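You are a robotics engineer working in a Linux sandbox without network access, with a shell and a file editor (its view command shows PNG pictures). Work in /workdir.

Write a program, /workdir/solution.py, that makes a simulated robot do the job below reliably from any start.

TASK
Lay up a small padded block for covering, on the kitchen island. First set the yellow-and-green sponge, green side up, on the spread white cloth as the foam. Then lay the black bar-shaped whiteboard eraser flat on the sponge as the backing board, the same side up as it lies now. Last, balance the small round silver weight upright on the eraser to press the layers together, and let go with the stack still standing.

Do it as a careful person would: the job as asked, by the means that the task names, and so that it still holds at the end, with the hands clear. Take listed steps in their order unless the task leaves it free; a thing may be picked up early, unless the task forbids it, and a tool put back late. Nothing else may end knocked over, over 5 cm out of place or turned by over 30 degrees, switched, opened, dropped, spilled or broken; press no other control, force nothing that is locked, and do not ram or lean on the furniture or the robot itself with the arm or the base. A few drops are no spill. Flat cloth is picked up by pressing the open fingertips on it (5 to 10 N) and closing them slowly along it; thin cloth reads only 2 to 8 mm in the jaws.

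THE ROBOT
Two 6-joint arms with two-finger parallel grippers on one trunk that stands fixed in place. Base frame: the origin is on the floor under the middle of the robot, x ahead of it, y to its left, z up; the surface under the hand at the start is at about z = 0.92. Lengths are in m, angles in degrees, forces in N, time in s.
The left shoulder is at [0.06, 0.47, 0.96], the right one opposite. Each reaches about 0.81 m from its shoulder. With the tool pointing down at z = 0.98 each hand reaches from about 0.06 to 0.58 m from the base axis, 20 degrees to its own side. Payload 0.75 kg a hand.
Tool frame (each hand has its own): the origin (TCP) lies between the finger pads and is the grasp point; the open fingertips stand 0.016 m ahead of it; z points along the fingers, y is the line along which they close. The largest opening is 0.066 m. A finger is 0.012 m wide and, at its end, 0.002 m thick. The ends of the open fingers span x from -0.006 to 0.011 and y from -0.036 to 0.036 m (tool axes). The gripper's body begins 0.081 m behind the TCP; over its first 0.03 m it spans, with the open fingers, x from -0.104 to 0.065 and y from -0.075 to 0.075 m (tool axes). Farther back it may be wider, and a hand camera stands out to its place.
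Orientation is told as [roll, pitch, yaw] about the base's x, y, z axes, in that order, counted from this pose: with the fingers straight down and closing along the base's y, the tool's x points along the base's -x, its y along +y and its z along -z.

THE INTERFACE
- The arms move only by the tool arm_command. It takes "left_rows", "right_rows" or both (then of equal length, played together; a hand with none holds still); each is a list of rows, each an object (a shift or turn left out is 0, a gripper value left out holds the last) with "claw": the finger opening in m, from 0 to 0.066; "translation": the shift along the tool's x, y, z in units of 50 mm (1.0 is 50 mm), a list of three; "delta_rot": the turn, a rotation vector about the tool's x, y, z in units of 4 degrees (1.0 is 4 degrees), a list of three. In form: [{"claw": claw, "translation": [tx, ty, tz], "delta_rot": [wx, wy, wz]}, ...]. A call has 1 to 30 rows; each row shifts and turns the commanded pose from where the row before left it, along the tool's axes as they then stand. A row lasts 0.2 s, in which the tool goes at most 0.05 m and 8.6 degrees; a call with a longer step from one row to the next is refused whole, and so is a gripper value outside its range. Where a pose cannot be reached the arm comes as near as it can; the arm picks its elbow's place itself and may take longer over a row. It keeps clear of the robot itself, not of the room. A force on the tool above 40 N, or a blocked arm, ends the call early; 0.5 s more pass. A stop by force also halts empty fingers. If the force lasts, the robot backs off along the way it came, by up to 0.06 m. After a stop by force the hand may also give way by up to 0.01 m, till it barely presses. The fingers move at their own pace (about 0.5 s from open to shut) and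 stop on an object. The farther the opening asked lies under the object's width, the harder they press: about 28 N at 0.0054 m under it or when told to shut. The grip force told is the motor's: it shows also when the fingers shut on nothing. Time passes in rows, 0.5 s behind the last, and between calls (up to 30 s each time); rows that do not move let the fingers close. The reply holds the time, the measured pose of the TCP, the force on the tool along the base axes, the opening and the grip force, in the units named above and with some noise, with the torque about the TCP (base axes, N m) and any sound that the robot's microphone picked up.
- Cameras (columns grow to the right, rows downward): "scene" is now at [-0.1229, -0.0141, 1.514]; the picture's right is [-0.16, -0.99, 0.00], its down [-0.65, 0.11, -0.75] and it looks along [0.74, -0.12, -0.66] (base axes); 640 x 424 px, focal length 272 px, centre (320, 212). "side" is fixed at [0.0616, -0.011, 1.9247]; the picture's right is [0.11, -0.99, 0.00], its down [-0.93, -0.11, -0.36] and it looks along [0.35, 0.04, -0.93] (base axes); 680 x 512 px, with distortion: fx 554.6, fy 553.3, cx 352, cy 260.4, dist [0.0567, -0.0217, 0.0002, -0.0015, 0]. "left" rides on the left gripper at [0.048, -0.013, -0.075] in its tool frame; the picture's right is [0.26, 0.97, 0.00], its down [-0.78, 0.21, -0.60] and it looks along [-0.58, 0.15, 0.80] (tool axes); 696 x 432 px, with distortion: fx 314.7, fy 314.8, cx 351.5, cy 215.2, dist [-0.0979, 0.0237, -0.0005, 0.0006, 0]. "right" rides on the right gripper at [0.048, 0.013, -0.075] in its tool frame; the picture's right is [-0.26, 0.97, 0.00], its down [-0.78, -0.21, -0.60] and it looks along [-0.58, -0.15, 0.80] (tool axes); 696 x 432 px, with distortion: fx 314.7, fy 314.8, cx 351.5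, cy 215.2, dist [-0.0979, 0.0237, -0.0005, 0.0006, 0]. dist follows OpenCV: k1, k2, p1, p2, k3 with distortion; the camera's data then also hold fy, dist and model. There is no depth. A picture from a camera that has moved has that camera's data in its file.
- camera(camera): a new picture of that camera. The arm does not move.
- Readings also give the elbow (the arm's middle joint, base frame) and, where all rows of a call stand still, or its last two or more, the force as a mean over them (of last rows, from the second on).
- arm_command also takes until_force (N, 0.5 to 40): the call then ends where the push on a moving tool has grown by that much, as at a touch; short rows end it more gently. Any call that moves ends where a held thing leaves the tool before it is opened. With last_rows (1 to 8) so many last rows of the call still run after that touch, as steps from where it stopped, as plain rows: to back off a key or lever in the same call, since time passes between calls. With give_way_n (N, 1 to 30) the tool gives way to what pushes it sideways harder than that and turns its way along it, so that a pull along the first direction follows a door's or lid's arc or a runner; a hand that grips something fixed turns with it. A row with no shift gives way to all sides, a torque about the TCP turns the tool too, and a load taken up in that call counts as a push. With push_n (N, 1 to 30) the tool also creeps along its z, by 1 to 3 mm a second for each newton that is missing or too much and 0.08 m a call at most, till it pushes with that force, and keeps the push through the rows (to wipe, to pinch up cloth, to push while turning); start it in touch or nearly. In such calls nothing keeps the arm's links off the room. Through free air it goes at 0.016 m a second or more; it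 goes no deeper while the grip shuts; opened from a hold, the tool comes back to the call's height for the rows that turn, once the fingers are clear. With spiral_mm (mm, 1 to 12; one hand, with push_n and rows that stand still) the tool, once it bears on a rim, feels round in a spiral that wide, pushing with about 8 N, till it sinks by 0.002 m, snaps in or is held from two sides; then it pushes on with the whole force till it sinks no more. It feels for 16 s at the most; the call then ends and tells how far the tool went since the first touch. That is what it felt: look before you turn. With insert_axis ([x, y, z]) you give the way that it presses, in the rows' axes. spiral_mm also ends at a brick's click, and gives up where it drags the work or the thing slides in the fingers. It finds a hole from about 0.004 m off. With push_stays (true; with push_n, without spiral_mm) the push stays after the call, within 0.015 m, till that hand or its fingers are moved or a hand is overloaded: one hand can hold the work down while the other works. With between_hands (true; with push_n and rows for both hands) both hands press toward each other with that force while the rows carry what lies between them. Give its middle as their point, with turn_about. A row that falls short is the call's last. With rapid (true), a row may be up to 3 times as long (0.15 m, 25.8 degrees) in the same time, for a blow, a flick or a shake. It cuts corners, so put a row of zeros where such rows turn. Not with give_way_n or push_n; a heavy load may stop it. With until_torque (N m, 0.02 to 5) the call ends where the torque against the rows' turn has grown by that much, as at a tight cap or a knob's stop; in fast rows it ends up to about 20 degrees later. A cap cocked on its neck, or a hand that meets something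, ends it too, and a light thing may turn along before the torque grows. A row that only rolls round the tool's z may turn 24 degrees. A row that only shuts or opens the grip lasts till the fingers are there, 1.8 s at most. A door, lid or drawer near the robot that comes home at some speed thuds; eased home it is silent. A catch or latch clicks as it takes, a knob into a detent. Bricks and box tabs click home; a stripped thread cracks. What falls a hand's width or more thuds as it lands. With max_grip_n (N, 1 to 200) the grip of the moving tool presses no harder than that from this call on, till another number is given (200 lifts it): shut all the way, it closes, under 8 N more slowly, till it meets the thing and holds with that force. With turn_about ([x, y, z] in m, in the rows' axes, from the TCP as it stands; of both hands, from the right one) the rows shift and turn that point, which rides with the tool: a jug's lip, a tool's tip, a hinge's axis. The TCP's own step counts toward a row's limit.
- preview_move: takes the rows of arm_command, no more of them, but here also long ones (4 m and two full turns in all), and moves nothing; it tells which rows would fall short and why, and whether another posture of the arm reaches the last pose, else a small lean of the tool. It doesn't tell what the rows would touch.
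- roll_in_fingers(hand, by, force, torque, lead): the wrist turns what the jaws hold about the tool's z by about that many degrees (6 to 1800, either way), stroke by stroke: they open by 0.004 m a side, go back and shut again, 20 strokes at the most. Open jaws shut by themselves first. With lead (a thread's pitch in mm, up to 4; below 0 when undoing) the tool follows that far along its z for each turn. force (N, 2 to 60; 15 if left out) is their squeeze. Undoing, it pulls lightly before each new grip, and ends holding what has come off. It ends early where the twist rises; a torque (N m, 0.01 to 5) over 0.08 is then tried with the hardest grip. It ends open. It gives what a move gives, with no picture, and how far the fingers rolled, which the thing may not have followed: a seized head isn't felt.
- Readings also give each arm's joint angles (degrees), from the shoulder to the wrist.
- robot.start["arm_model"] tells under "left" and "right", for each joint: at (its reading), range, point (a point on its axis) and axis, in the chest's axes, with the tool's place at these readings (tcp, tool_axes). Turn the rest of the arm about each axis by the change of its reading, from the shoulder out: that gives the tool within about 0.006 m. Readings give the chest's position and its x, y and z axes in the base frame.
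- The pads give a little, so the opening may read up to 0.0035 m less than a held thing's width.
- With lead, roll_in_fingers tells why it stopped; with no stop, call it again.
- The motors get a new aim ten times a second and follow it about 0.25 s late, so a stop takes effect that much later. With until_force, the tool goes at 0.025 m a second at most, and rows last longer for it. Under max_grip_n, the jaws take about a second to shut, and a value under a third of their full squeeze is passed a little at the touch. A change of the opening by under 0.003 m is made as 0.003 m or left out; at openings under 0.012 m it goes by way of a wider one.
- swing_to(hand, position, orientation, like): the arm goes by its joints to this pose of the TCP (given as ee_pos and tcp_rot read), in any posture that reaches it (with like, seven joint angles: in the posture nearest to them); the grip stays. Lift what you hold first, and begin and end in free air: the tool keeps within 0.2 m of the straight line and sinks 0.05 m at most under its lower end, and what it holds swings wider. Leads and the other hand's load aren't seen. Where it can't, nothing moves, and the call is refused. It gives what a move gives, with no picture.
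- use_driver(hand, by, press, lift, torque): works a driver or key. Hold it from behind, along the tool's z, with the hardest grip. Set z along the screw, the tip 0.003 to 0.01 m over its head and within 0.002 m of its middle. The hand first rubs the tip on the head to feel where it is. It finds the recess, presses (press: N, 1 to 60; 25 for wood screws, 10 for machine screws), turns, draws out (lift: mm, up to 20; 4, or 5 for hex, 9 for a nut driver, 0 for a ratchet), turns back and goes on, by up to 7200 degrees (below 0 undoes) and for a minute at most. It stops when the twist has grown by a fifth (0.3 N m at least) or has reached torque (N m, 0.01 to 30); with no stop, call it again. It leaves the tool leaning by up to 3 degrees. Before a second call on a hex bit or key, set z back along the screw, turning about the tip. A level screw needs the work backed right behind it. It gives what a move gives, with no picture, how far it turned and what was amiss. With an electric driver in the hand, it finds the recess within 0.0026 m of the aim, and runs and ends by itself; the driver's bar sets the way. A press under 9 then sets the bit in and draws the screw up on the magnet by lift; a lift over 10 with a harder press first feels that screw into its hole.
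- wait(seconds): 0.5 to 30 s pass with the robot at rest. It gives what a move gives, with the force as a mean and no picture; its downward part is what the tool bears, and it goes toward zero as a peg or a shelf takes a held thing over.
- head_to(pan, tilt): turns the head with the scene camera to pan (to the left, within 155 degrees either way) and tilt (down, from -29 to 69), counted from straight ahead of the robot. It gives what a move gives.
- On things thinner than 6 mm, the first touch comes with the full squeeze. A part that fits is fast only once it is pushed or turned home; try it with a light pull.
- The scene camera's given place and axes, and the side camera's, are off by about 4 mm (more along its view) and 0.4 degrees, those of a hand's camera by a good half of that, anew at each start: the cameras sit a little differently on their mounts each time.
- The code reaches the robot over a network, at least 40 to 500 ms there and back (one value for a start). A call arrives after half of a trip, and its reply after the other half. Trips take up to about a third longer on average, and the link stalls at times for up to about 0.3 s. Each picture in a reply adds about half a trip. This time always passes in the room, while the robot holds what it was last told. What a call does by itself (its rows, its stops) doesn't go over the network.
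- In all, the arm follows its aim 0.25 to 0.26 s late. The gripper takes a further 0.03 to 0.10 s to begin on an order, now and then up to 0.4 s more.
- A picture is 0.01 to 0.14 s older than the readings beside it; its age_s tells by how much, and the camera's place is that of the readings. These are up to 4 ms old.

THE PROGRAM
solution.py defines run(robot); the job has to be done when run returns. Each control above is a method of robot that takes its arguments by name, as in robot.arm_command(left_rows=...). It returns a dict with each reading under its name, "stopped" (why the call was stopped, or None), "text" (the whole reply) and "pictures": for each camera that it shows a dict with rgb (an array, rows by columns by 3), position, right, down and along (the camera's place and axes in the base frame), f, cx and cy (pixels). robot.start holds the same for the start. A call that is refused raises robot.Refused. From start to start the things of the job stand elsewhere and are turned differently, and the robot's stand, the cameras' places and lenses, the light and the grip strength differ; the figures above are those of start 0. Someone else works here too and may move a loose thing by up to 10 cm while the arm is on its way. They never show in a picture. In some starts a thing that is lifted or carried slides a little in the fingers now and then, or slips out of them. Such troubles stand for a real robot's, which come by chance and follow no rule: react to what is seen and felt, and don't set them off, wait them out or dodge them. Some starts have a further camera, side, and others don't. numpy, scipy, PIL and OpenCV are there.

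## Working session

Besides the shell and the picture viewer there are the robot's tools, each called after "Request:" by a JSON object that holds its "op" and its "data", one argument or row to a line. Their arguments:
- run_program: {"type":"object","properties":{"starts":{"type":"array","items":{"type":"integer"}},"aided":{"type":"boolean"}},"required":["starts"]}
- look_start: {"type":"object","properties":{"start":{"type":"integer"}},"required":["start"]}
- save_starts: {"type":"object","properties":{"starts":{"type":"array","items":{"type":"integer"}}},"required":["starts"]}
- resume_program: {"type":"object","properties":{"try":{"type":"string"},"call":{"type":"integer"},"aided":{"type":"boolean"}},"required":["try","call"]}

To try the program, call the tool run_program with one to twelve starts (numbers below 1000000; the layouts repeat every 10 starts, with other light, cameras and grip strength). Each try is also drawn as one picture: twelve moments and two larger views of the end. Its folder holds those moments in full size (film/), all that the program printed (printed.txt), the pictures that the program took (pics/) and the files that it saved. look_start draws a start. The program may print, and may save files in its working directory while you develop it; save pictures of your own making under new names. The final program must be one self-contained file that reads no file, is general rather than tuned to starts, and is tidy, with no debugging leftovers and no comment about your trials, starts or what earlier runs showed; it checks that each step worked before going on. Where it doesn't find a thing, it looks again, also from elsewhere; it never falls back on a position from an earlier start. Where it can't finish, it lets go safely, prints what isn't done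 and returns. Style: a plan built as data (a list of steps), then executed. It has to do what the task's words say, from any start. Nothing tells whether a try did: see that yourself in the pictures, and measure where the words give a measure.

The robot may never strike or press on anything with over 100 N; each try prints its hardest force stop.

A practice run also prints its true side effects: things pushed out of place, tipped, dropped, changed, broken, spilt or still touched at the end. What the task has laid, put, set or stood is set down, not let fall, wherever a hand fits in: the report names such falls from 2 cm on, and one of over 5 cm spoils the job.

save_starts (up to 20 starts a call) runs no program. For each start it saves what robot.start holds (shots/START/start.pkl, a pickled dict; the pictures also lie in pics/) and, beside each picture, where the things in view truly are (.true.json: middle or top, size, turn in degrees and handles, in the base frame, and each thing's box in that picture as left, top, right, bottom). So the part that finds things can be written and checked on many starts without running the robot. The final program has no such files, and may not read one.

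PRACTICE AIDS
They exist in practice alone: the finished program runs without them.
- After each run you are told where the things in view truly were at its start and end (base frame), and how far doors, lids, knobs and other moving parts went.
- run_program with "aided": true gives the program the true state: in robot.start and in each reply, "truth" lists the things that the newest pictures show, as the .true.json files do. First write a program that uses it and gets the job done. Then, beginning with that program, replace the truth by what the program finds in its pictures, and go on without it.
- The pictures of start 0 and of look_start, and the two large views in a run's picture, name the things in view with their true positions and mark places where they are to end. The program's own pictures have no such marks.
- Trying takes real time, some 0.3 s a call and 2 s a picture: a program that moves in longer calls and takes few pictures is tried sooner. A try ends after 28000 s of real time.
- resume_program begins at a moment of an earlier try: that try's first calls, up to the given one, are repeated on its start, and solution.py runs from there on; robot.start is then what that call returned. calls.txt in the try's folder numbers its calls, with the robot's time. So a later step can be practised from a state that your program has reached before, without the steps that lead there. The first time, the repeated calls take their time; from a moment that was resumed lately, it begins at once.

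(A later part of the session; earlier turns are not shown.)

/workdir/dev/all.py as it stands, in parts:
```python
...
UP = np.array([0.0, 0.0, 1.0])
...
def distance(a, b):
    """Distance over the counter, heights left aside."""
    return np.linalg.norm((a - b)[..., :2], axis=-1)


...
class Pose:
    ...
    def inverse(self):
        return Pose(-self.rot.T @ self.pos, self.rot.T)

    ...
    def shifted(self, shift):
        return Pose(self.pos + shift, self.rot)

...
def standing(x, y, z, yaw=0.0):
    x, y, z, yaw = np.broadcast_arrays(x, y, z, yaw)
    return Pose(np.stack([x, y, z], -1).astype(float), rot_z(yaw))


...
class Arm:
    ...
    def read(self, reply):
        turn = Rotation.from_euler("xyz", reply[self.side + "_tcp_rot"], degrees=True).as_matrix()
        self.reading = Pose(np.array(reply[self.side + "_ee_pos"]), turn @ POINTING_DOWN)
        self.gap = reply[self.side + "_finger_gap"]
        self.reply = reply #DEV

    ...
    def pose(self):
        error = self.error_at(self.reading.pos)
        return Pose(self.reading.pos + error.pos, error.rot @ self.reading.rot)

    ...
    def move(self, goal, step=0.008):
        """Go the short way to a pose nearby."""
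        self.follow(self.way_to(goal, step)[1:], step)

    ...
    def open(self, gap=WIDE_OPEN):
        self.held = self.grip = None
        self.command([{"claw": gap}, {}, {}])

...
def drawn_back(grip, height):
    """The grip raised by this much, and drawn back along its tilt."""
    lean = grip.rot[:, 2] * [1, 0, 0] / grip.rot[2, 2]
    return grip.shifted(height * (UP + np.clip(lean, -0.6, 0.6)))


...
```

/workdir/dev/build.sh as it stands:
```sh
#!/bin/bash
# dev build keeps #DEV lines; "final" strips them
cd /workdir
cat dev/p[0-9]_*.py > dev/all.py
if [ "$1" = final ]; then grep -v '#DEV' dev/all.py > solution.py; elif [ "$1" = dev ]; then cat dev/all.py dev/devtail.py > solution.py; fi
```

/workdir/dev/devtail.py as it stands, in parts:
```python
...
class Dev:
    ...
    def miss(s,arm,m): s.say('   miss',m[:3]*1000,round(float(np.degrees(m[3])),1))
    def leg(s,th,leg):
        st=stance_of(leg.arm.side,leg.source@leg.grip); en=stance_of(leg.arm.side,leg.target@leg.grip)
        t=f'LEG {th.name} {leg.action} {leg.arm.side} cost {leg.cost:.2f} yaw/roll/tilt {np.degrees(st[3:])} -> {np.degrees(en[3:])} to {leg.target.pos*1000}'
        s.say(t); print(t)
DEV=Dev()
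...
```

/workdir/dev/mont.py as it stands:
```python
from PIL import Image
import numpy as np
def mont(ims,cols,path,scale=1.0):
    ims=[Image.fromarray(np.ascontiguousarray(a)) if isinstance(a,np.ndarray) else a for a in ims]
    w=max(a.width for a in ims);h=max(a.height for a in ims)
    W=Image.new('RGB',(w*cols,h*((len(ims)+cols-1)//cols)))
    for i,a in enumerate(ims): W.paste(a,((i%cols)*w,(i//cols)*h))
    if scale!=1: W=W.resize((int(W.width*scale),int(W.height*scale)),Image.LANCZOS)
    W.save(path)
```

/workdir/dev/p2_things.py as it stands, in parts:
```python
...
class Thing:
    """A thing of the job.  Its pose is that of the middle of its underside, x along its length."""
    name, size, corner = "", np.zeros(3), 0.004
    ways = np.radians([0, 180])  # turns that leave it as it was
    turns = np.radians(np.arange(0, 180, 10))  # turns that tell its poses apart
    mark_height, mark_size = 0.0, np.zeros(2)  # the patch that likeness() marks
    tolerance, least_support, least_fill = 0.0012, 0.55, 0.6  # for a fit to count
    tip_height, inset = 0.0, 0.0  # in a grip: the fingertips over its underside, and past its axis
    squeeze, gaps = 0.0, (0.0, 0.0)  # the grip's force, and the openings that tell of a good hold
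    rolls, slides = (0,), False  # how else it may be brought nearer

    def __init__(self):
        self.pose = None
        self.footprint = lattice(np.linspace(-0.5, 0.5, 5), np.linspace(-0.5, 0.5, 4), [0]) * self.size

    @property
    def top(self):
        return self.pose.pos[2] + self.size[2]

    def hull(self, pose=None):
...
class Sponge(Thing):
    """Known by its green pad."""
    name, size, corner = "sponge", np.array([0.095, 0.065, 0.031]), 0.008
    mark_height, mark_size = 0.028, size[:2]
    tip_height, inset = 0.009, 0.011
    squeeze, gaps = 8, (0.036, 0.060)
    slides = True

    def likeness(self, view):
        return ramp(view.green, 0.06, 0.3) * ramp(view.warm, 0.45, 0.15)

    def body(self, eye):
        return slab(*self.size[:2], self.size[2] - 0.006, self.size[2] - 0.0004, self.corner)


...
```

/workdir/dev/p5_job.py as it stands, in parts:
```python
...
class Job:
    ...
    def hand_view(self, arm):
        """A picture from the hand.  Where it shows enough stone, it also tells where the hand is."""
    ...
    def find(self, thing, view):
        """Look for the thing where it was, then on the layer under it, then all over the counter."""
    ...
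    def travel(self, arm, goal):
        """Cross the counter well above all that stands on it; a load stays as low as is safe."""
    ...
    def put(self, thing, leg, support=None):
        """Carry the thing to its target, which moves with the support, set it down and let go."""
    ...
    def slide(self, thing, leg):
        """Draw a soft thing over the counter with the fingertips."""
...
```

```bash
cd /workdir/dev; cat p3_arm.py p4_plan.py
```

```text
# ------------------------------------------------------------------ the arms

SHOULDER = {"left": np.array([0.06, 0.47, 0.96]), "right": np.array([0.06, -0.47, 0.96])}
UPPER_ARM, FOREARM, HAND = 0.3059, 0.300, 0.200
LONGEST_REACH = 0.602  # shoulder to wrist, short of a straight elbow
POINTING_DOWN = np.diag([-1.0, 1.0, -1.0])
WIDE_OPEN = 0.066

# One finger in the tool's frame, y counted outward from its pad.
FINGERTIP = lattice([-0.005, 0.008], [0, 0.003], [0.016])
BLADE = np.vstack([FINGERTIP, lattice([0.026], [0.024], [-0.046]), lattice([-0.03], [0.008, 0.026], [-0.055])])
KNUCKLE = np.vstack([lattice([0.026], [0.005, 0.024], [-0.046]), lattice([0.02], [0.007, 0.026], [-0.06])])
FINGER_EDGES = np.array([[[0.0156, 0.0178, -0.0195], [0.0077, 0.0028, 0.0178]],
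                         [[0.0066, 0.0001, 0.0163], [-0.0033, 0.0001, 0.0152]],
                         [[-0.0008, -0.0001, 0.0174], [-0.0211, 0.0055, -0.0392]]])
PALM = np.vstack([lattice(np.linspace(-0.104, 0.065, 6), np.linspace(-0.075, 0.075, 5), [-0.081]),
                  lattice([-0.104, 0.065], np.linspace(-0.075, 0.075, 5), [-0.115]),
                  lattice([-0.05, 0.05], [-0.05, 0, 0.05], [-0.16, -0.2])])


def both_fingers(points, gap):
    return [(points + [0, gap / 2, 0]) * [1, side, 1] for side in (-1, 1)]


def finger_outline(gap):
    """Points on the fingers' silhouette, and its direction there."""
    parts = np.concatenate([np.linspace(0.08, 0.92, count) for count in (14, 5, 14)])[:, None]
    edges = np.repeat(FINGER_EDGES, (14, 5, 14), axis=0)
    along = edges[:, 1] - edges[:, 0]
    return np.vstack(both_fingers(edges[:, 0] + parts * along, gap)), np.vstack([along * [1, -1, 1], -along])


def joints_for(side, tool):
    """Waist, upper arm's lean, elbow's bend and the three wrist angles; no bend means out of reach."""
    wrist = tool.pos - HAND * tool.rot[..., 2] - SHOULDER[side]
    cos_bend = np.clip(((wrist ** 2).sum(-1) - UPPER_ARM ** 2 - FOREARM ** 2) / (2 * UPPER_ARM * FOREARM), -1, 1)
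    waist, bend = bearing(wrist), np.arccos(cos_bend)
    lean = (np.arctan2(distance(wrist, 0), wrist[..., 2])
            - np.arctan2(FOREARM * np.sin(bend), UPPER_ARM + FOREARM * cos_bend))
    m = (rot_z(waist) @ rot_y(lean + bend)).swapaxes(-1, -2) @ tool.rot
    return np.stack([waist, lean, bend, np.arctan2(m[..., 1, 2], m[..., 0, 2]),
                     np.arccos(np.clip(m[..., 2, 2], -1, 1)), np.arctan2(m[..., 2, 1], -m[..., 2, 0])], -1)


def tool_at(side, joints):
    upper = rot_z(joints[0]) @ rot_y(joints[1])
    fore = upper @ rot_y(joints[2])
    rot = fore @ rot_z(joints[3]) @ rot_y(joints[4]) @ rot_z(joints[5])
    return Pose(SHOULDER[side] + UPPER_ARM * upper[:, 2] + FOREARM * fore[:, 2] + HAND * rot[:, 2], rot)


def joint_lag(joints, slack):
    """How far each joint rests off its command: slack is 0 after a forward move, 1 after a backward one."""
    tool = np.sin(joints[1] + joints[2] + joints[4])
    lever = UPPER_ARM * np.sin(joints[1]) + FOREARM * np.sin(joints[1] + joints[2]) + HAND * tool
    low = np.array([-0.12, 2.0 * lever - 0.56, 0.0, -0.16, 0.1 * tool - 0.2, -0.16])
    high = np.array([0.14, 2.75 * lever + 1.08, 0.75 - 0.5 * tool, 0.14, 0.2 * tool + 0.2, 0.16])
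    return np.radians(low + slack * (high - low))


def stance_of(side, tool):
    """The wrist's distance and bearing from the shoulder, the tool's height and its three turns."""
    wrist = tool.pos - HAND * tool.rot[:, 2] - SHOULDER[side]
    turns = Rotation.from_matrix(rot_z(-bearing(wrist)) @ tool.rot @ POINTING_DOWN).as_euler("ZXY")
    return np.array([distance(wrist, 0), bearing(wrist), tool.pos[2], *turns])


def tools_in(side, stances):
    """The tool's poses for rows of stances, drawn in where they lie out of reach."""
    out, waist, height = stances[:, :3].T
    rot = rot_z(waist) @ Rotation.from_euler("ZXY", stances[:, 3:]).as_matrix() @ POINTING_DOWN
    up = height - HAND * rot[:, 2, 2] - SHOULDER[side][2]
    out = np.minimum(out, np.sqrt(LONGEST_REACH ** 2 - up ** 2))
    return Pose(SHOULDER[side] + np.stack([out * np.cos(waist), out * np.sin(waist), up], 1) + HAND * rot[..., 2], rot)


class Arm:
    """One arm.  Its methods take and give true poses; `error` leads from the readings to them."""

    def __init__(self, robot, side):
        self.robot, self.side = robot, side
        self.slack = np.full(6, 0.5)
        self.error = Pose(np.zeros(3), np.eye(3))  # in axes that turn with the arm's bearing
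        self.held, self.grip = None, None  # the thing in the jaws, and its pose in the tool's frame
        self.stone_colour = None
        self.read(robot.start)
        self.given_mount = self.reading.inverse() @ View(robot.start["pictures"][side]).camera
        self.mount_errors = []
        outward = np.sign(SHOULDER[side][1])
        self.rest = Pose(np.array([0.27, 0.62 * outward, 1.13]), rot_z(0.6 * outward) @ POINTING_DOWN)

    def read(self, reply):
        turn = Rotation.from_euler("xyz", reply[self.side + "_tcp_rot"], degrees=True).as_matrix()
        self.reading = Pose(np.array(reply[self.side + "_ee_pos"]), turn @ POINTING_DOWN)
        self.gap = reply[self.side + "_finger_gap"]
        self.reply = reply #DEV

    def error_at(self, pos):
        axes = rot_z(bearing(pos - SHOULDER[self.side]))
        return Pose(axes @ self.error.pos, axes @ self.error.rot @ axes.swapaxes(-1, -2))

    @property
    def pose(self):
        error = self.error_at(self.reading.pos)
        return Pose(self.reading.pos + error.pos, error.rot @ self.reading.rot)

    def reading_for(self, pose):
        error = self.error_at(pose.pos - self.error_at(pose.pos).pos)
        return Pose(pose.pos - error.pos, error.rot.swapaxes(-1, -2) @ pose.rot)

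    def learn(self, pose):
        """Take note that the tool truly stands at this pose."""
        axes = rot_z(bearing(self.reading.pos - SHOULDER[self.side]))
        self.error = Pose(axes.T @ (pose.pos - self.reading.pos), axes.T @ pose.rot @ self.reading.rot.T @ axes)

    @property
    def mount(self):
        """The hand camera's pose in the tool's frame, corrected by where it sees the fingers."""
        return self.given_mount.shifted(-np.median(self.mount_errors or [np.zeros(3)], axis=0))

    def picture(self):
        """A view from the hand, less the fingers."""
        view = View(self.robot.camera(camera=self.side)["pictures"][self.side])
        self.reading = view.camera @ self.given_mount.inverse()
        if self.held is None and self.gap > WIDE_OPEN - 0.002:
            seen, support = fit_edges(view, -view.light, lambda _: finger_outline(self.gap), self.reading,
                                      np.array([0.003] * 3 + [0] * 3), (0.006, 0.003, 0.0015, 0.001), 0.15, 0.0004)
            if support > 0.7:
                self.mount_errors.append((self.reading.inverse() @ seen).pos)
            self.fsup=support #DEV
        view.camera = self.pose @ self.mount
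        fingers = both_fingers(BLADE, self.gap) + both_fingers(KNUCKLE, self.gap)
        return view.without([self.pose.apply(part) for part in fingers], 0.001)

    def command(self, rows, **options):
        for first in range(0, len(rows), 30):
            reply = self.robot.arm_command(**{self.side + "_rows": rows[first:first + 30]}, **options)
            self.read(reply)
            if reply["stopped"]:
                raise Trouble(f"the {self.side} arm was stopped: {reply['stopped']}")

    def follow(self, stances, step):
        """Lead the tool through these stances, commanding ahead of the joints' sag and friction."""
        joints = joints_for(self.side, self.reading)
        aim, rows = tool_at(self.side, joints - joint_lag(joints, self.slack)), []
        for ahead in joints_for(self.side, tools_in(self.side, stances)):
            self.slack = np.clip(self.slack - (ahead - joints) / np.radians(0.08), 0, 1)
            joints, move = ahead, aim.inverse() @ tool_at(self.side, ahead - joint_lag(ahead, self.slack))
            turn = vector_of(move.rot)
            parts = int(max(np.linalg.norm(move.pos) / min(1.5 * step, 0.048), np.linalg.norm(turn) / np.radians(8))) + 1
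            for part in range(parts):
                rows.append({"translation": (turn_of(-turn * part / parts) @ move.pos / parts / 0.05).tolist(),
                             "delta_rot": (np.degrees(turn) / parts / 4).tolist()})
            aim = aim @ move
        self.command(rows + [{}])

    def way_to(self, goal, step):
        """Stances from here to the goal, in terms of the readings."""
        start, end = stance_of(self.side, self.reading), stance_of(self.side, self.reading_for(goal))
        length = max(np.linalg.norm(goal.pos - self.pose.pos), np.abs(end - start)[[1, 3, 4, 5]].max() / 3.5)
        return np.linspace(start, end, int(length / step) + 2)

    def move(self, goal, step=0.008):
        """Go the short way to a pose nearby."""
        self.follow(self.way_to(goal, step)[1:], step)

    def trace(self, poses, step):
        self.follow(np.array([stance_of(self.side, self.reading_for(pose)) for pose in poses]), step)

    def travel(self, goal, headroom, step=0.025):
        """Go to a pose, rising wherever headroom(tool poses) falls below zero."""
        stances = self.way_to(goal, step)
        tools = tools_in(self.side, stances)
        error = self.error_at(tools.pos)
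        lift = np.maximum(-headroom(Pose(tools.pos + error.pos, error.rot @ tools.rot)), 0)
        apart = np.abs(np.subtract.outer(*[np.arange(len(lift))] * 2))
        lifted = stances + np.outer((lift - 0.6 * step * np.maximum(apart - 1, 0)).max(1), np.eye(6)[2])
        self.follow(np.vstack([lifted, stances[-1:]]), step)

    def open(self, gap=WIDE_OPEN):
        self.held = self.grip = None
        self.command([{"claw": gap}, {}, {}])

    def shut(self, squeeze):
        self.command([{"claw": 0.0}, {}, {}], max_grip_n=squeeze)


# ------------------------------------------------------------------ choosing arm, grip and way

HAND_POINTS = np.vstack([PALM, *both_fingers(BLADE, WIDE_OPEN), *both_fingers(KNUCKLE, WIDE_OPEN)])
HAND_MARGINS = np.where(np.arange(len(HAND_POINTS)) < len(PALM), 0.006, -0.002)
TIP = np.array([0.0015, 0.0, 0.016])  # midway between the fingertips
SLIDE_GAP, SLIDE_DEPTH = 0.034, 0.007
SPOTS = lattice(np.arange(0.3, 0.7, 0.03), np.arange(-0.39, 0.4, 0.03), [TOP])


@dataclass
class Leg:
    """One move of a thing by one arm; grip is the tool's pose in the thing's frame."""
    cost: float
    arm: Arm
    grip: Pose
    source: Pose
    target: Pose
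    action: str


def grips_for(thing, rolls=(0,)):
    """Grips across the thing, and what each costs.  A tilt above zero hangs the camera under the fingers."""
    tilt, roll = (angles.ravel() for angles in np.meshgrid(np.radians(np.arange(-40, 66, 5)), np.radians(rolls)))
    rot = rot_x(roll) @ rot_y(-tilt) @ POINTING_DOWN
    grips = Pose(-rot @ (TIP - thing.inset * UP), rot)
    lowest = grips.apply(np.vstack(both_fingers(FINGERTIP, WIDE_OPEN)))[..., 2].min(1)
    return grips.shifted(np.outer(thing.tip_height - lowest, UP)), (tilt / 0.7) ** 2 + (tilt / 0.9) ** 4 + (roll / 0.25) ** 2


def presses_for(thing):
    """Ways to press both fingertips on the thing's top, and what each costs."""
    tilt, yaw = (angles.ravel() for angles in np.meshgrid(np.radians(np.arange(0, 61, 10)), np.radians(np.arange(0, 180, 20))))
    rot = rot_z(yaw) @ rot_y(-tilt) @ POINTING_DOWN
    return Pose((thing.size[2] - SLIDE_DEPTH) * UP - rot @ TIP, rot), (tilt / 0.9) ** 2


def drawn_back(grip, height):
    """The grip raised by this much, and drawn back along its tilt."""
    lean = grip.rot[:, 2] * [1, 0, 0] / grip.rot[2, 2]
    return grip.shifted(height * (UP + np.clip(lean, -0.6, 0.6)))


def rolled(grip, thing, side, roll, out, height):
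    """The grip rolled so that one fingertip leads, this far outside the thing and above its top."""
    rot, tip = rot_x(-side * roll) @ grip.rot, TIP + [0, side * WIDE_OPEN / 2, 0]
    place = np.array([grip.apply(tip)[0], side * (WIDE_OPEN / 2 + out), thing.size[2] + height])
    return Pose(place - rot @ tip, rot)


def headroom(tools, relief, points=HAND_POINTS, margins=HAND_MARGINS):
    """How far each pose of the tool keeps these points over what stands on the counter."""
    places = tools.apply(points)
    return (places[..., 2] - Counter.lookup(relief, places) - margins).min(-1)


def effort(arm, tools, relief):
    """How awkward each pose of the tool is to work at (infinite if it won't do), and the wrist's turn."""
    joints = np.degrees(joints_for(arm.side, arm.reading_for(tools.shifted(0.025 * UP))))
    bend, twist, pitch, turn = np.moveaxis(joints[..., 2:], -1, 0)
    cost = 3 * ramp(bend, 50, 15) ** 2 + ramp(np.abs(turn), 60, 170) ** 2 * 0.4 + ramp(pitch, 105, 120)
    able = (bend > 12) & (pitch > 15) & (pitch < 120) & (np.abs(twist) < 80) & (np.abs(turn) < 167)
    able[able] = headroom(tools[able], relief) > 0
    return np.where(able, cost, np.inf), np.radians(turn)


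def leg_costs(arm, grips, sources, targets, relief):
    """The cost of a move from each source to each target with each grip."""
    poses, costs = grips
    take, turn_from = effort(arm, sources[:, None] @ poses, relief)
    put, turn_to = effort(arm, targets[:, None] @ poses, relief)
    return take[:, None] + put + costs + 0.12 * (turn_from[:, None] - turn_to) ** 2


def best_leg(arm, grips, sources, targets, relief, extra, action):
    costs = leg_costs(arm, grips, sources, targets, relief) + extra[..., None]
    source, target, grip = np.unravel_index(costs.argmin(), costs.shape)
    return Leg(costs.min(), arm, grips[0][grip], sources[source], targets[target], action)


def choose_leg(arms, thing, goals, goal_costs, relief, room):
    """The thing's next move: straight to a goal, or to a free spot from which that is easier."""
    here = thing.pose @ standing(0, 0, 0, thing.ways)
    grips = grips_for(thing)
    legs = [best_leg(arm, grips, here, goals, relief, goal_costs, "stack") for arm in arms]
    if min(leg.cost for leg in legs) > 1.5:
        spots = SPOTS[(distance(SPOTS, thing.pose.pos) < 0.33) & (Counter.lookup(room, SPOTS) > 0.03)]
        yaws = np.radians(np.arange(0, 360, 20))
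        stops = standing(*np.repeat(spots, len(yaws), 0).T, np.tile(yaws, len(spots)))
        onward = np.min([(leg_costs(arm, grips, stops, goals, relief).min(2) + goal_costs).min(1) for arm in arms], 0)
        alike = onward.reshape(len(spots), -1, len(yaws) // 2 if len(thing.turns) > 1 else 1)
        onward = np.broadcast_to(alike.min(1, keepdims=True), alike.shape).ravel()
        space = Counter.lookup(room, stops.apply(thing.footprint)).min(1)
        onward = onward + 2 * distance(stops.pos, thing.pose.pos) + ramp(space, 0.05, 0.015)
        useful = np.isfinite(onward) & (space > 0.015)
        if useful.any():
            stops, onward = stops[useful], onward[useful]
            for arm in arms:
                legs.append(best_leg(arm, grips_for(thing, thing.rolls), here, stops, relief, onward + 1.0, "shift"))
                if thing.slides:
                    extra = onward + 0.6 + slide_costs(thing, here, stops, room)
                    legs.append(best_leg(arm, presses_for(thing), here, stops, relief, extra, "slide"))
    leg = min(legs, key=lambda leg: leg.cost)
    if not np.isfinite(leg.cost):
        raise Trouble(f"neither arm can bring the {thing.name} to its place")
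    return leg


def between(source, target, part):
    """The upright pose that part of the way from one to the other."""
    turn = (target.yaw - source.yaw + np.pi) % (2 * np.pi) - np.pi
    return standing(*np.moveaxis(source.pos + part * (target.pos - source.pos), -1, 0), source.yaw + part * turn)


def slide_costs(thing, sources, targets, room):
    """Nothing for a straight slide with a free way and little turn, infinite otherwise."""
    least = min(0.01, Counter.lookup(room, thing.pose.apply(thing.footprint)).min() - 0.002)
    free = np.cos(sources.yaw[:, None] - targets.yaw) > -0.1
    for part in np.linspace(0.1, 0.9, 9):
        free &= Counter.lookup(room, between(sources[:, None], targets, part).apply(thing.footprint)).min(-1) > max(least, 0)
    return np.where(free, 0, np.inf)
```

```bash
cd /workdir/dev; cat p5_job.py devtail.py sh.py
```

```text
# ------------------------------------------------------------------ the job

class Moved(Trouble):
    """A thing is in view, but no longer where the move was planned for."""


class Job:
    HEAD_LOOKS = ((0, 42), (12, 38), (-12, 46))
    ENTRY_ROLL = np.radians(12)

    def __init__(self, robot, things):
        self.robot, self.things = robot, things
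        self.arms = [Arm(robot, side) for side in SHOULDER]
        self.counter = None
        self.head = None

    # ---- what is known

    def below(self, thing):
        return self.things[:self.things.index(thing)]

    def others(self, thing):
        return [other for other in self.things if other is not thing and other.pose is not None]

    def relief(self, thing=None):
        """The height of what stands on the counter, this thing and the flat cloth left aside."""
        heights = np.where(self.counter.off_board < 0.012, TOP + BOARD_HEIGHT, TOP)
        for other in self.others(thing):
            if other.size[2] > 0.01:
                heights = np.where(other.beyond(CELLS) < 0.012, np.maximum(heights, other.top), heights)
        return heights

    def room(self, thing):
        """How far each place is from the other things, the board and the counter's rim."""
        return np.min([self.counter.inland - 0.02, self.counter.off_board]
                      + [other.beyond(CELLS) for other in self.others(thing)], 0)

    # ---- looking

    def head_view(self, look=0):
        if self.head != look:
            self.robot.head_to(pan=self.HEAD_LOOKS[look][0], tilt=self.HEAD_LOOKS[look][1])
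            self.head = look
        view = View(self.robot.camera(camera="scene")["pictures"]["scene"])
        if self.counter is None:
            self.counter = Counter(view)
        else:
            view.balance(self.counter.colour)
            if look == 0:
                self.counter.add(view)
        return view

    def hand_view(self, arm):
        """A picture from the hand.  Where it shows enough stone, it also tells where the hand is."""
        view = arm.picture()
        if arm.held:
            arm.held.pose = arm.pose @ arm.grip
        stone = view.without([thing.hull() for thing in self.others(None)], 0.003)
        arm.stone_colour = self.counter.colour_in(stone) or arm.stone_colour
        if arm.stone_colour is None:
            raise Trouble(f"the {arm.side} camera does not see the counter")
        view.balance(arm.stone_colour)
        if self.counter.register(stone):
            view.camera = stone.camera
            arm.learn(view.camera @ arm.mount.inverse())
            view.quality = stone.quality #DEV
        if arm.held:
            self.check_hold(arm, view)
        DEV.view(self, arm, view) #DEV
        return view

    def check_hold(self, arm, view):
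        """Follow a thing that has slid in the fingers."""
        thing = arm.held
        thing.pose = arm.pose @ arm.grip
        seen = thing.fit(view, thing.pose, (0.004, 0.0005, 0.003, 0.01, 0.1, 0.01), 0.008)
        DEV.held(arm, thing, seen) #DEV

    def find(self, thing, view):
        """Look for the thing where it was, then on the layer under it, then all over the counter."""
        below = self.below(thing)
        view = view.without([other.hull() for other in self.others(thing)
                             if other not in below or thing.pose is None or other.beyond(thing.pose.pos) > 0.01])
        pose = thing.pose and thing.fit(view, thing.pose)
        pose = pose or thing.search(view, self.counter, TOP)
        DEV.found(thing, view, pose) #DEV
        if pose and thing.pose:
            alike = pose @ standing(0, 0, 0, thing.ways)
            pose = alike[np.cos(alike.yaw - thing.pose.yaw).argmax()]
        return pose

    def track(self, arm, thing, within=0.015):
        """Measure the thing anew from the hand."""
        was, seen = thing.pose, self.find(thing, self.hand_view(arm))
        if seen is None:
            raise Trouble(f"the {thing.name} is not where it was")
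        thing.pose = seen
        if distance(seen.pos, was.pos) > within or np.cos(seen.yaw - was.yaw) < np.cos(0.3):
            raise Moved(f"the {thing.name} has been moved")

    def survey(self):
        for arm in self.arms:
            self.park(arm)
        view = self.head_view()
        for thing in self.things:
            seen = self.find(thing, view)
            if seen is None or thing.pose is None or distance(seen.pos, thing.pose.pos) > 0.012:
                thing.pose = seen

    # ---- moving

    def travel(self, arm, goal):
        """Cross the counter well above all that stands on it; a load stays as low as is safe."""
        if self.counter is None:
            return arm.move(goal, 0.03)
        relief = self.relief(arm.held)
        if arm.held:
            points = np.vstack([HAND_POINTS, arm.grip.apply(arm.held.footprint)])
            arm.travel(goal, lambda tools: headroom(tools, np.maximum(relief, TOP + 0.015), points, 0.02), 0.02)
        else:
            arm.travel(goal, lambda tools: headroom(tools, np.maximum(relief, TOP + 0.03), HAND_POINTS, 0.03), 0.03)

    def park(self, arm):
        if np.linalg.norm(arm.pose.pos - arm.rest.pos) > 0.05:
            self.travel(arm, arm.rest)

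    def steer(self, arm, thing, offset, slack, step=0.008):
        """Bring the tool to this pose in the thing's frame, looking after each move."""
        for allowed in (1, 1, 1.5, 2):
            arm.move(thing.pose @ offset, step)
            self.track(arm, thing)
            now = thing.pose.inverse() @ arm.pose
            miss = np.append(now.pos - offset.pos, np.linalg.norm(vector_of(now.rot @ offset.rot.T)))
            DEV.miss(arm, miss) #DEV
            if (np.abs(miss) < allowed * np.array([*slack, 0.04])).all():
                return
        raise Trouble(f"the {arm.side} hand does not settle at the {thing.name}")

    def reach_for(self, thing, leg):
        """Bring the hand over the thing, and see that it is still there."""
        for arm in self.arms:
            if arm is not leg.arm:
                self.park(arm)
        thing.pose = leg.source
        self.travel(leg.arm, thing.pose @ drawn_back(leg.grip, 0.065))
        self.track(leg.arm, thing, 0.025)

    def straddle(self, arm, thing, grip):
        self.steer(arm, thing, drawn_back(grip, thing.size[2] - thing.tip_height + 0.008), (0.005, 0.005, 0.008))
        self.steer(arm, thing, grip, (0.003, 0.004, 0.0025), 0.005)

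    def shoehorn(self, arm, thing, grip):
        """Get round a thing as wide as the jaws: one finger goes down beside it and nudges it, then the other follows."""
        relief, roll = self.relief(thing), self.ENTRY_ROLL
        side = min((-1, 1), key=lambda side: effort(
            arm, (thing.pose @ rolled(grip, thing, side, roll, 0.004, -0.008))[None], relief)[0][0])
        self.steer(arm, thing, rolled(grip, thing, side, roll, 0.005, 0.010), (0.005, 0.0018, 0.005))
        self.steer(arm, thing, rolled(grip, thing, side, roll, 0.004, -0.008), (0.005, 0.003, 0.0025), 0.004)
        arm.trace([thing.pose @ rolled(grip, thing, side, part * roll, out, height) for part, out, height in
                   ((1, -0.002, -0.008), (0.67, -0.004, -0.008), (0.33, -0.006, -0.008), (0, -0.007, -0.010))], 0.002)
        for last in (False, True):
            self.track(arm, thing)
            if abs((thing.pose.inverse() @ arm.pose).pos[1]) > 0.0016:
                raise Trouble(f"a finger has caught on the {thing.name}")
            if not last:
                arm.move(thing.pose @ grip, 0.004)

    def take(self, thing, leg):
        arm = leg.arm
        self.reach_for(thing, leg)
        (self.shoehorn if thing.size[1] > WIDE_OPEN - 0.01 else self.straddle)(arm, thing, leg.grip)
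        offset = (thing.pose.inverse() @ arm.pose).pos - leg.grip.pos
        arm.shut(thing.squeeze)
        DEV.say('gap', arm.gap, arm.reply[arm.side + '_gripper_force']) #DEV
        if not thing.gaps[0] < arm.gap < thing.gaps[1]:
            raise Trouble(f"the fingers did not close on the {thing.name}")
        arm.held, arm.grip = thing, leg.grip.shifted(offset * [1, 0, 1]).inverse()
        arm.move(thing.pose @ drawn_back(leg.grip, 0.03))
        self.hand_view(arm)

    def put(self, thing, leg, support=None):
        """Carry the thing to its target, which moves with the support, set it down and let go."""
        arm, target = leg.arm, leg.target
        seat = support and support.pose.inverse() @ target
        self.travel(arm, target @ drawn_back(leg.grip, 0.03))
        for height, slack in ((0.03, 0.0), (0.012, 0.002), (0.01, 0.002), (0.008, 0.003)):
            if height < 0.03:
                arm.move(target.shifted(height * UP) @ arm.grip.inverse())
            if support:
                self.track(arm, support, 0.03)
                target = support.pose @ seat
            else:
                self.hand_view(arm)
            DEV.miss(arm, np.append((target.inverse() @ thing.pose).pos - height * UP, 0)) #DEV
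            if distance(thing.pose.pos, target.pos) < slack:
                break
        for _ in range(2):
            arm.move(target.shifted(-0.003 * UP) @ arm.grip.inverse(), 0.003)
            DEV.miss(arm, np.append((target.inverse() @ arm.pose @ arm.grip).pos, 0)) #DEV
            if (arm.pose @ arm.grip).pos[2] < target.pos[2] + 0.001:
                break
        thing.pose = standing(*(arm.pose @ arm.grip).pos[:2], target.pos[2], target.yaw)
        self.hand_view(arm) #DEV
        thing.pose = standing(*thing.pose.pos[:2], target.pos[2], target.yaw) #DEV
        arm.open()
        arm.move(arm.pose.shifted(thing.pose.rot @ (drawn_back(leg.grip, 0.05).pos - leg.grip.pos)), 0.006)
        self.track(arm, thing)

    def slide(self, thing, leg):
        """Draw a soft thing over the counter with the fingertips."""
        arm = leg.arm
        self.reach_for(thing, leg)
        arm.open(SLIDE_GAP)
        self.steer(arm, thing, leg.grip.shifted(0.018 * UP), (0.006, 0.006, 0.005))
        arm.move(thing.pose @ leg.grip, 0.004)
        arm.trace([between(thing.pose, leg.target, part) @ leg.grip for part in np.linspace(0.05, 1, 20)], 0.005)
        thing.pose = leg.target
        arm.move(arm.pose.shifted(0.04 * UP))
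        arm.open()
        self.track(arm, thing)

    # ---- one layer

    def goals(self, thing, support):
        """Where on the support the thing may go, and what each place costs."""
        if support.size[2] < 0.01:
            shoulder = min(SHOULDER.values(), key=lambda shoulder: distance(shoulder, support.pose.pos))
            yaw, turns = bearing(support.pose.pos - shoulder), np.radians([-20, 0, 20])
        else:
            yaw, turns = support.pose.yaw, np.radians([0] if len(thing.turns) > 1 else [-30, -15, 0, 15, 30])
        yaws = yaw + np.append(turns, turns + np.pi)
        return standing(*support.pose.pos[:2], support.top, yaws), np.tile(turns ** 2, 2)

    def lay(self, thing, support):
        for _ in range(4):
            leg = choose_leg(self.arms, thing, *self.goals(thing, support), self.relief(thing), self.room(thing))
            DEV.leg(thing, leg) #DEV
            try:
                if leg.action == "slide":
                    self.slide(thing, leg)
                else:
                    self.take(thing, leg)
                    self.put(thing, leg, support if leg.action == "stack" else None)
            except Moved as trouble:
                print(trouble)
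                continue
            if leg.action == "stack":
                return


def run(robot):
    cloth, sponge, eraser, weight = things = [Cloth(), Sponge(), Eraser(), Weight()]
    job = Job(robot, things)
    for thing, support in [(sponge, cloth), (eraser, sponge), (weight, eraser)]:
        job.survey()
        job.lay(thing, support)
    job.survey()


import pickle, traceback
np.set_printoptions(precision=1,suppress=True,linewidth=200)
class Dev:
    n=0; log=[]; lines=[]; truth={}
    def say(s,*a):
        s.lines.append(' '.join(str(x) for x in a))
    def view(s,job,arm,v):
        s.n+=1
        s.log.append(dict(n=s.n,pic=s.lastpic,camera=(v.camera.pos,v.camera.rot),tool=(arm.pose.pos,arm.pose.rot),gap=arm.gap,side=arm.side,held=arm.held and arm.held.name,colour=arm.stone_colour,
            things={t.name:(t.pose.pos,t.pose.rot) for t in job.things if t.pose},truth=dict(s.truth),clear=v.clear>0,marks=[]))
        s.say(f'#{s.n} {arm.side} reg',getattr(v,'quality',None),'err',arm.error.pos*1000,np.degrees(vector_of(arm.error.rot)),'bend',round(np.degrees(joints_for(arm.side,arm.reading)[2])),'gap',arm.gap)
    def mark(s,th,v,p,ok):
        if s.log and p is not None: s.log[-1]['marks'].append((v.project(p.apply(th.outline(v,p)[0])),ok))
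    def held(s,arm,th,seen):
        s.say('   held',th.name,getattr(th,'last',None),seen and ((th.pose.inverse()@seen).pos*1000,np.degrees(vector_of(th.pose.rot.T@seen.rot))))
    def found(s,th,v,p):
        if v.rgb.shape[1]==640 and (not s.log or s.log[-1]['pic'] is not s.lastpic):
            s.n+=1; s.say(f'#{s.n} head'); s.log.append(dict(n=s.n,pic=s.lastpic,side='head',truth=dict(s.truth),clear=v.clear>-1,marks=[]))
        t=s.truth.get({'cloth':'dish cloth','eraser':'whiteboard eraser','weight':'napkin weight'}.get(th.name,th.name))
        s.say('   found',th.name,getattr(th,'last',None),p and (p.pos*1000,round(float(np.degrees(p.yaw)),1)),'vs truth',p and t and (p.pos-t['centre'])[:2]*1000, 'scores',getattr(th,'scores',None))
        s.mark(th,v,p or getattr(th,'lastpose',None),p is not None); th.scores=None
    def miss(s,arm,m): s.say('   miss',m[:3]*1000,round(float(np.degrees(m[3])),1))
    def leg(s,th,leg):
        st=stance_of(leg.arm.side,leg.source@leg.grip); en=stance_of(leg.arm.side,leg.target@leg.grip)
        t=f'LEG {th.name} {leg.action} {leg.arm.side} cost {leg.cost:.2f} yaw/roll/tilt {np.degrees(st[3:])} -> {np.degrees(en[3:])} to {leg.target.pos*1000}'
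        s.say(t); print(t)
DEV=Dev()
class Spy:
    def __init__(s,r): s.r=r; s.start=r.start; s.Refused=r.Refused
    def __getattr__(s,k):
        f=getattr(s.r,k)
        def g(**a):
            out=f(**a)
            if k=='camera':
                DEV.lastpic=out['pictures'][a['camera']]
                DEV.truth.update({t['name']:t for t in out.get('truth') or []})
            if out.get('stopped'): DEV.say('STOPPED',out['stopped'])
            return out
        return g
_run=run; _print=print
def print(*a): DEV.say('PRINT',*a); _print(*a)
def run(robot):
    try: _run(Spy(robot))
    except Exception: print(traceback.format_exc()[-700:])
    finally:
        open('dev.txt','w').write('\n'.join(l for l in DEV.lines if not l.startswith('PRINT LEG')))
        pickle.dump(DEV.log,open('log.pkl','wb'))
import sys,glob,pickle,cv2,numpy as np; sys.path.insert(0,'/workdir/dev')
from mont import mont
run=sorted(glob.glob(f'/workdir/runs/*{sys.argv[1]}'))[-1]; log=pickle.load(open(run+'/log.pkl','rb'))
idx=eval(sys.argv[2]); cols=int(sys.argv[3]) if len(sys.argv)>3 else 4; sc=float(sys.argv[4]) if len(sys.argv)>4 else 0.55
ims=[]
for i in idx:
    if i>len(log): continue
    e=log[i-1 if i>0 else i]; a=e['pic']['rgb'].copy()
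    for uv,ok in e['marks']:
        for u in uv: cv2.circle(a,(int(round(u[0])),int(round(u[1]))),1 if e['side']!='head' else 0,(255,0,0) if ok else (255,0,255),-1)
    cv2.putText(a,str(e['n']),(5,30),0,1,(255,255,0),2); ims.append(a)
mont(ims,cols,'/workdir/pics/m0.png',sc)
```

```bash
cd /workdir; ls runs | tail; cat runs/012_start7/dev.txt; python dev/sh.py start7 '[1,2,3,4,5,6,7,8,9,10,11,12]' 4 0.55
```

```text
008_start26
008_start27
008_start28
008_start29
008_start32
008_start34
009_start7
010_start7
011_start7
012_start7
#1 head
   found cloth (0.89, 1.0, 1.0) (array([533.1, -74. , 919.9]), 6.1) vs truth [10.1  8. ] scores [0.92]
   found sponge (0.96, 0.94, 1.0) (array([ 504.1, -299.5,  920. ]), 23.4) vs truth [8.1 6.5] scores [0.9]
   found eraser (0.99, 0.98, 1.0) (array([ 341.1, -152.3,  920. ]), 24.1) vs truth [4.1 6.7] scores [0.94, 0.56, 0.36]
   found weight None (array([471., 142., 920.]), 0.0) vs truth [1. 9.] scores [0.85, 0.31, 0.26, 0.25]
LEG sponge stack right cost 0.64 yaw/roll/tilt [  2.9   0.  -25. ] -> [ -0.   0. -25.] to [533.1 -74.  924.9]
#2 right reg (122, 132) err [8.4 6.5 2.3] [ 2.2 -2.  -2.8] bend 90 gap 0.0661
   found sponge (0.98, 1.0, 0.98) (array([ 502.8, -298.2,  919.3]), 18.7) vs truth [6.8 7.8] scores None
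#3 right reg (132, 141) err [8.9 5.4 2.4] [ 1.7 -1.7 -3.5] bend 87 gap 0.0661
   found sponge (0.96, 0.99, 0.92) (array([ 503.7, -297.3,  918.9]), 18.7) vs truth [7.7 8.7] scores None
   miss [ 0.1 -1.2  0.9] 1.0
#4 right reg (113, 124) err [9.4 4.9 2.1] [ 1.6 -1.6 -3.6] bend 89 gap 0.0661
   found sponge (0.96, 0.95, 0.97) (array([ 504.1, -297.1,  919.1]), 18.8) vs truth [8.1 8.9] scores None
   miss [ 1.  -0.4 -0.5] 0.2
#5 right reg (89, 95) err [8.7 6.7 2.1] [ 2.  -2.  -3.1] bend 91 gap 0.0661
   found sponge (0.98, 0.91, 0.98) (array([ 500.5, -290.8,  919.5]), 20.5) vs truth [6.5 8.2] scores None
#6 right reg (72, 97) err [9.5 7.  1.7] [ 1.9 -2.1 -3.2] bend 92 gap 0.0661
   found sponge (0.96, 0.8, 0.93) (array([ 500.5, -289.9,  919.4]), 20.4) vs truth [6.5 8.1] scores None
gap 0.0498 4.1
   held sponge (0.84, 0.81, 0.83) (array([ 1.4, -0.1, -1.4]), array([-0.3, -2.6,  0.5]))
#7 right reg None err [9.5 7.  1.7] [ 1.9 -2.1 -3.2] bend 91 gap 0.0483
   held sponge (0.84, 0.8, 0.82) (array([ 1.5,  0. , -1.5]), array([-0.1, -2.7,  0.6]))
#8 right reg (67, 75) err [11.4  5.7  1.4] [ 1.9 -2.  -2.9] bend 47 gap 0.0483
   found cloth (0.89, 0.84, 0.11) (array([525.9, -74.4, 920.1]), 5.4) vs truth [2.9 7.6] scores None
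   miss [-5.6 -6.6  2.3] 0.0
   held sponge (0.86, 0.83, 0.82) (array([ 1.4,  0. , -1.4]), array([-0.2, -2.6,  0.6]))
#9 right reg (79, 87) err [11.9  4.6  1.4] [ 2.  -2.  -2.8] bend 49 gap 0.0483
   found cloth (0.67, 0.64, 0.14) (array([523.1, -73.9, 920.1]), 6.9) vs truth [0.1 8.1] scores None
   miss [ 3.1 -3.2  1.7] 0.0
   held sponge (0.86, 0.83, 0.82) (array([ 1.4,  0. , -1.4]), array([-0.2, -2.7,  0.6]))
#10 right reg (81, 108) err [12.7  3.3  1.3] [ 2.  -2.  -2.6] bend 50 gap 0.0483
   found cloth (0.67, 0.62, 0.15) (array([522.2, -74.7, 920.2]), 7.5) vs truth [-0.8  7.3] scores None
   miss [ 2.  -1.5 -1.4] 0.0
   held sponge (0.86, 0.83, 0.82) (array([ 1.5,  0. , -1.4]), array([-0.2, -2.7,  0.6]))
#11 right reg (78, 104) err [11.8  4.2  2. ] [ 1.9 -1.9 -2.8] bend 51 gap 0.0483
   found cloth (0.2, 0.33, 0.94) None vs truth None scores [0.25]
PRINT Traceback (most recent call last):
  File "solution.py", line 1144, in run
    try: _run(Spy(robot))
         ~~~~^^^^^^^^^^^^
  File "solution.py", line 1098, in run
    job.lay(thing, support)
    ~~~~~~~^^^^^^^^^^^^^^^^
  File "solution.py", line 1085, in lay
    self.put(thing, leg, support if leg.action == "stack" else None)
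    ~~~~~~~~^^^^^^^^^^^^^^^^^^^^^^^^^^^^^^^^^^^^^^^^^^^^^^^^^^^^^^^^
  File "solution.py", line 1032, in put
    self.track(arm, support, 0.03)
    ~~~~~~~~~~^^^^^^^^^^^^^^^^^^^^
  File "solution.py", line 938, in track
    raise Trouble(f"the {thing.name} is not where it was")
<run_path>.Trouble: the cloth is not where it was
```

View /workdir/pics/m0.png

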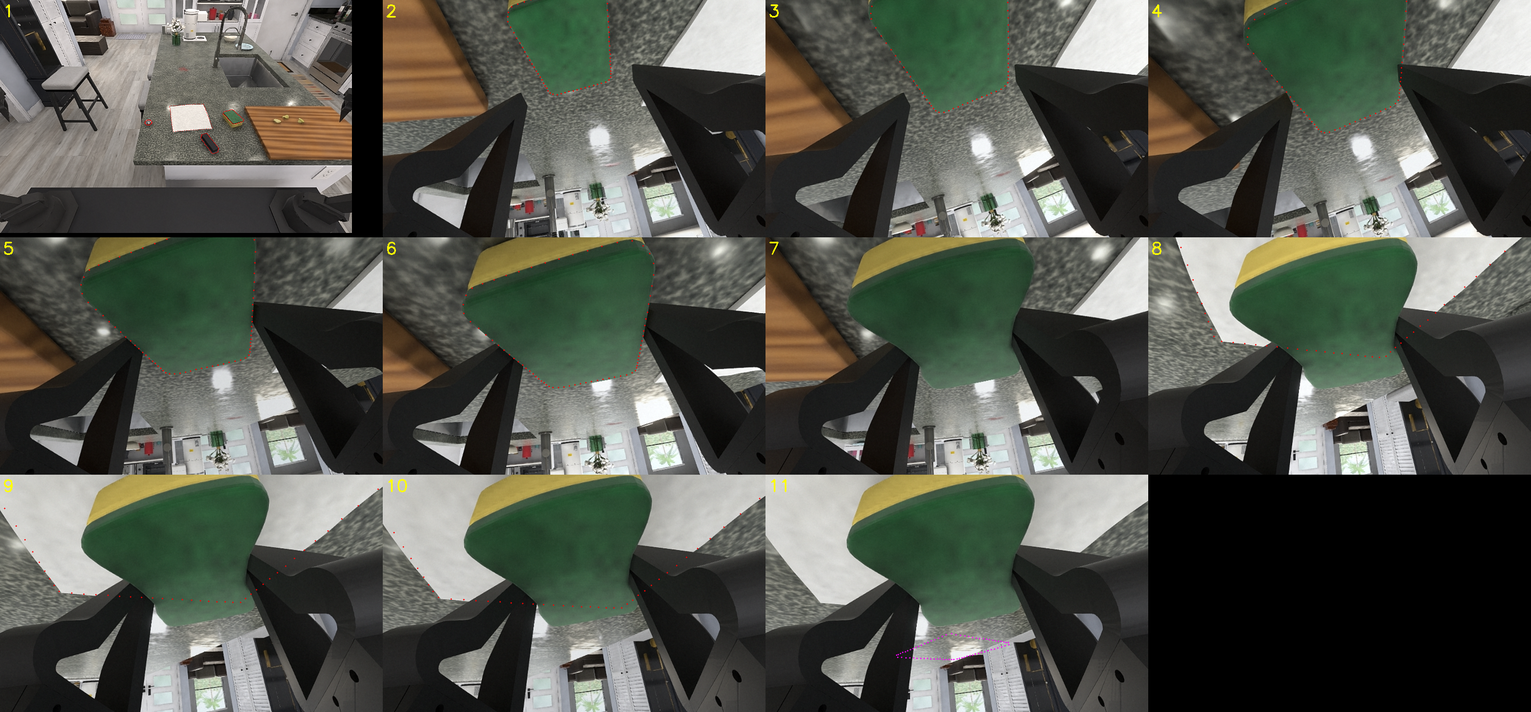

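```bash
cd /workdir/dev; python - <<'E'
import re
s=open('p5_job.py').read()
a=s.index('    def put(self'); b=s.index('    def slide(self')
s=s[:a]+'''    def put(self, thing, leg, support=None):
        """Carry the thing to its target, which moves with the support, set it down and let go."""
        arm, target = leg.arm, leg.target
        seat = support and support.pose.inverse() @ target
        self.travel(arm, target @ drawn_back(leg.grip, 0.03))
        for height, slack in ((0.03, 0.0), (0.012, 1), (0.01, 1), (0.008, 1.5)):
            if height < 0.03:
                arm.move(target.shifted(height * UP) @ arm.grip.inverse())
            view = self.hand_view(arm)
            if support and support.size[2] > 0.01:
                support.pose = self.find(support, view) or support.pose
                target = support.pose @ seat
            DEV.miss(arm, np.append((target.inverse() @ thing.pose).pos - height * UP, 0)) #DEV
            if distance(thing.pose.pos, target.pos) < slack * thing.slack:
                break
        for _ in range(2):
            arm.move(target.shifted(-0.003 * UP) @ arm.grip.inverse(), 0.003)
            DEV.miss(arm, np.append((target.inverse() @ arm.pose @ arm.grip).pos, 0)) #DEV
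            if (arm.pose @ arm.grip).pos[2] < target.pos[2] + 0.001:
                break
        self.hand_view(arm) #DEV
        thing.pose = standing(*(arm.pose @ arm.grip).pos[:2], target.pos[2], target.yaw)
        arm.open()
        self.find(thing, self.hand_view(arm)) #DEV
        arm.move(arm.pose.shifted(thing.pose.rot @ (drawn_back(leg.grip, 0.05).pos - leg.grip.pos)), 0.006)
        thing.pose = self.find(thing, self.hand_view(arm)) or thing.pose

'''+s[b:]
open('p5_job.py','w').write(s)
s=open('p2_things.py').read()
s=s.replace("    rolls, slides = (0,), False  # how else it may be brought nearer\n","    rolls, slides = (0,), False  # how else it may be brought nearer\n    slack = 0.0025  # how far off its target it may be set down\n")
s=s.replace("    slides = True\n","    slides, slack = True, 0.006\n")
open('p2_things.py','w').write(s)
E
./build.sh dev
```

```text
(no output)
```

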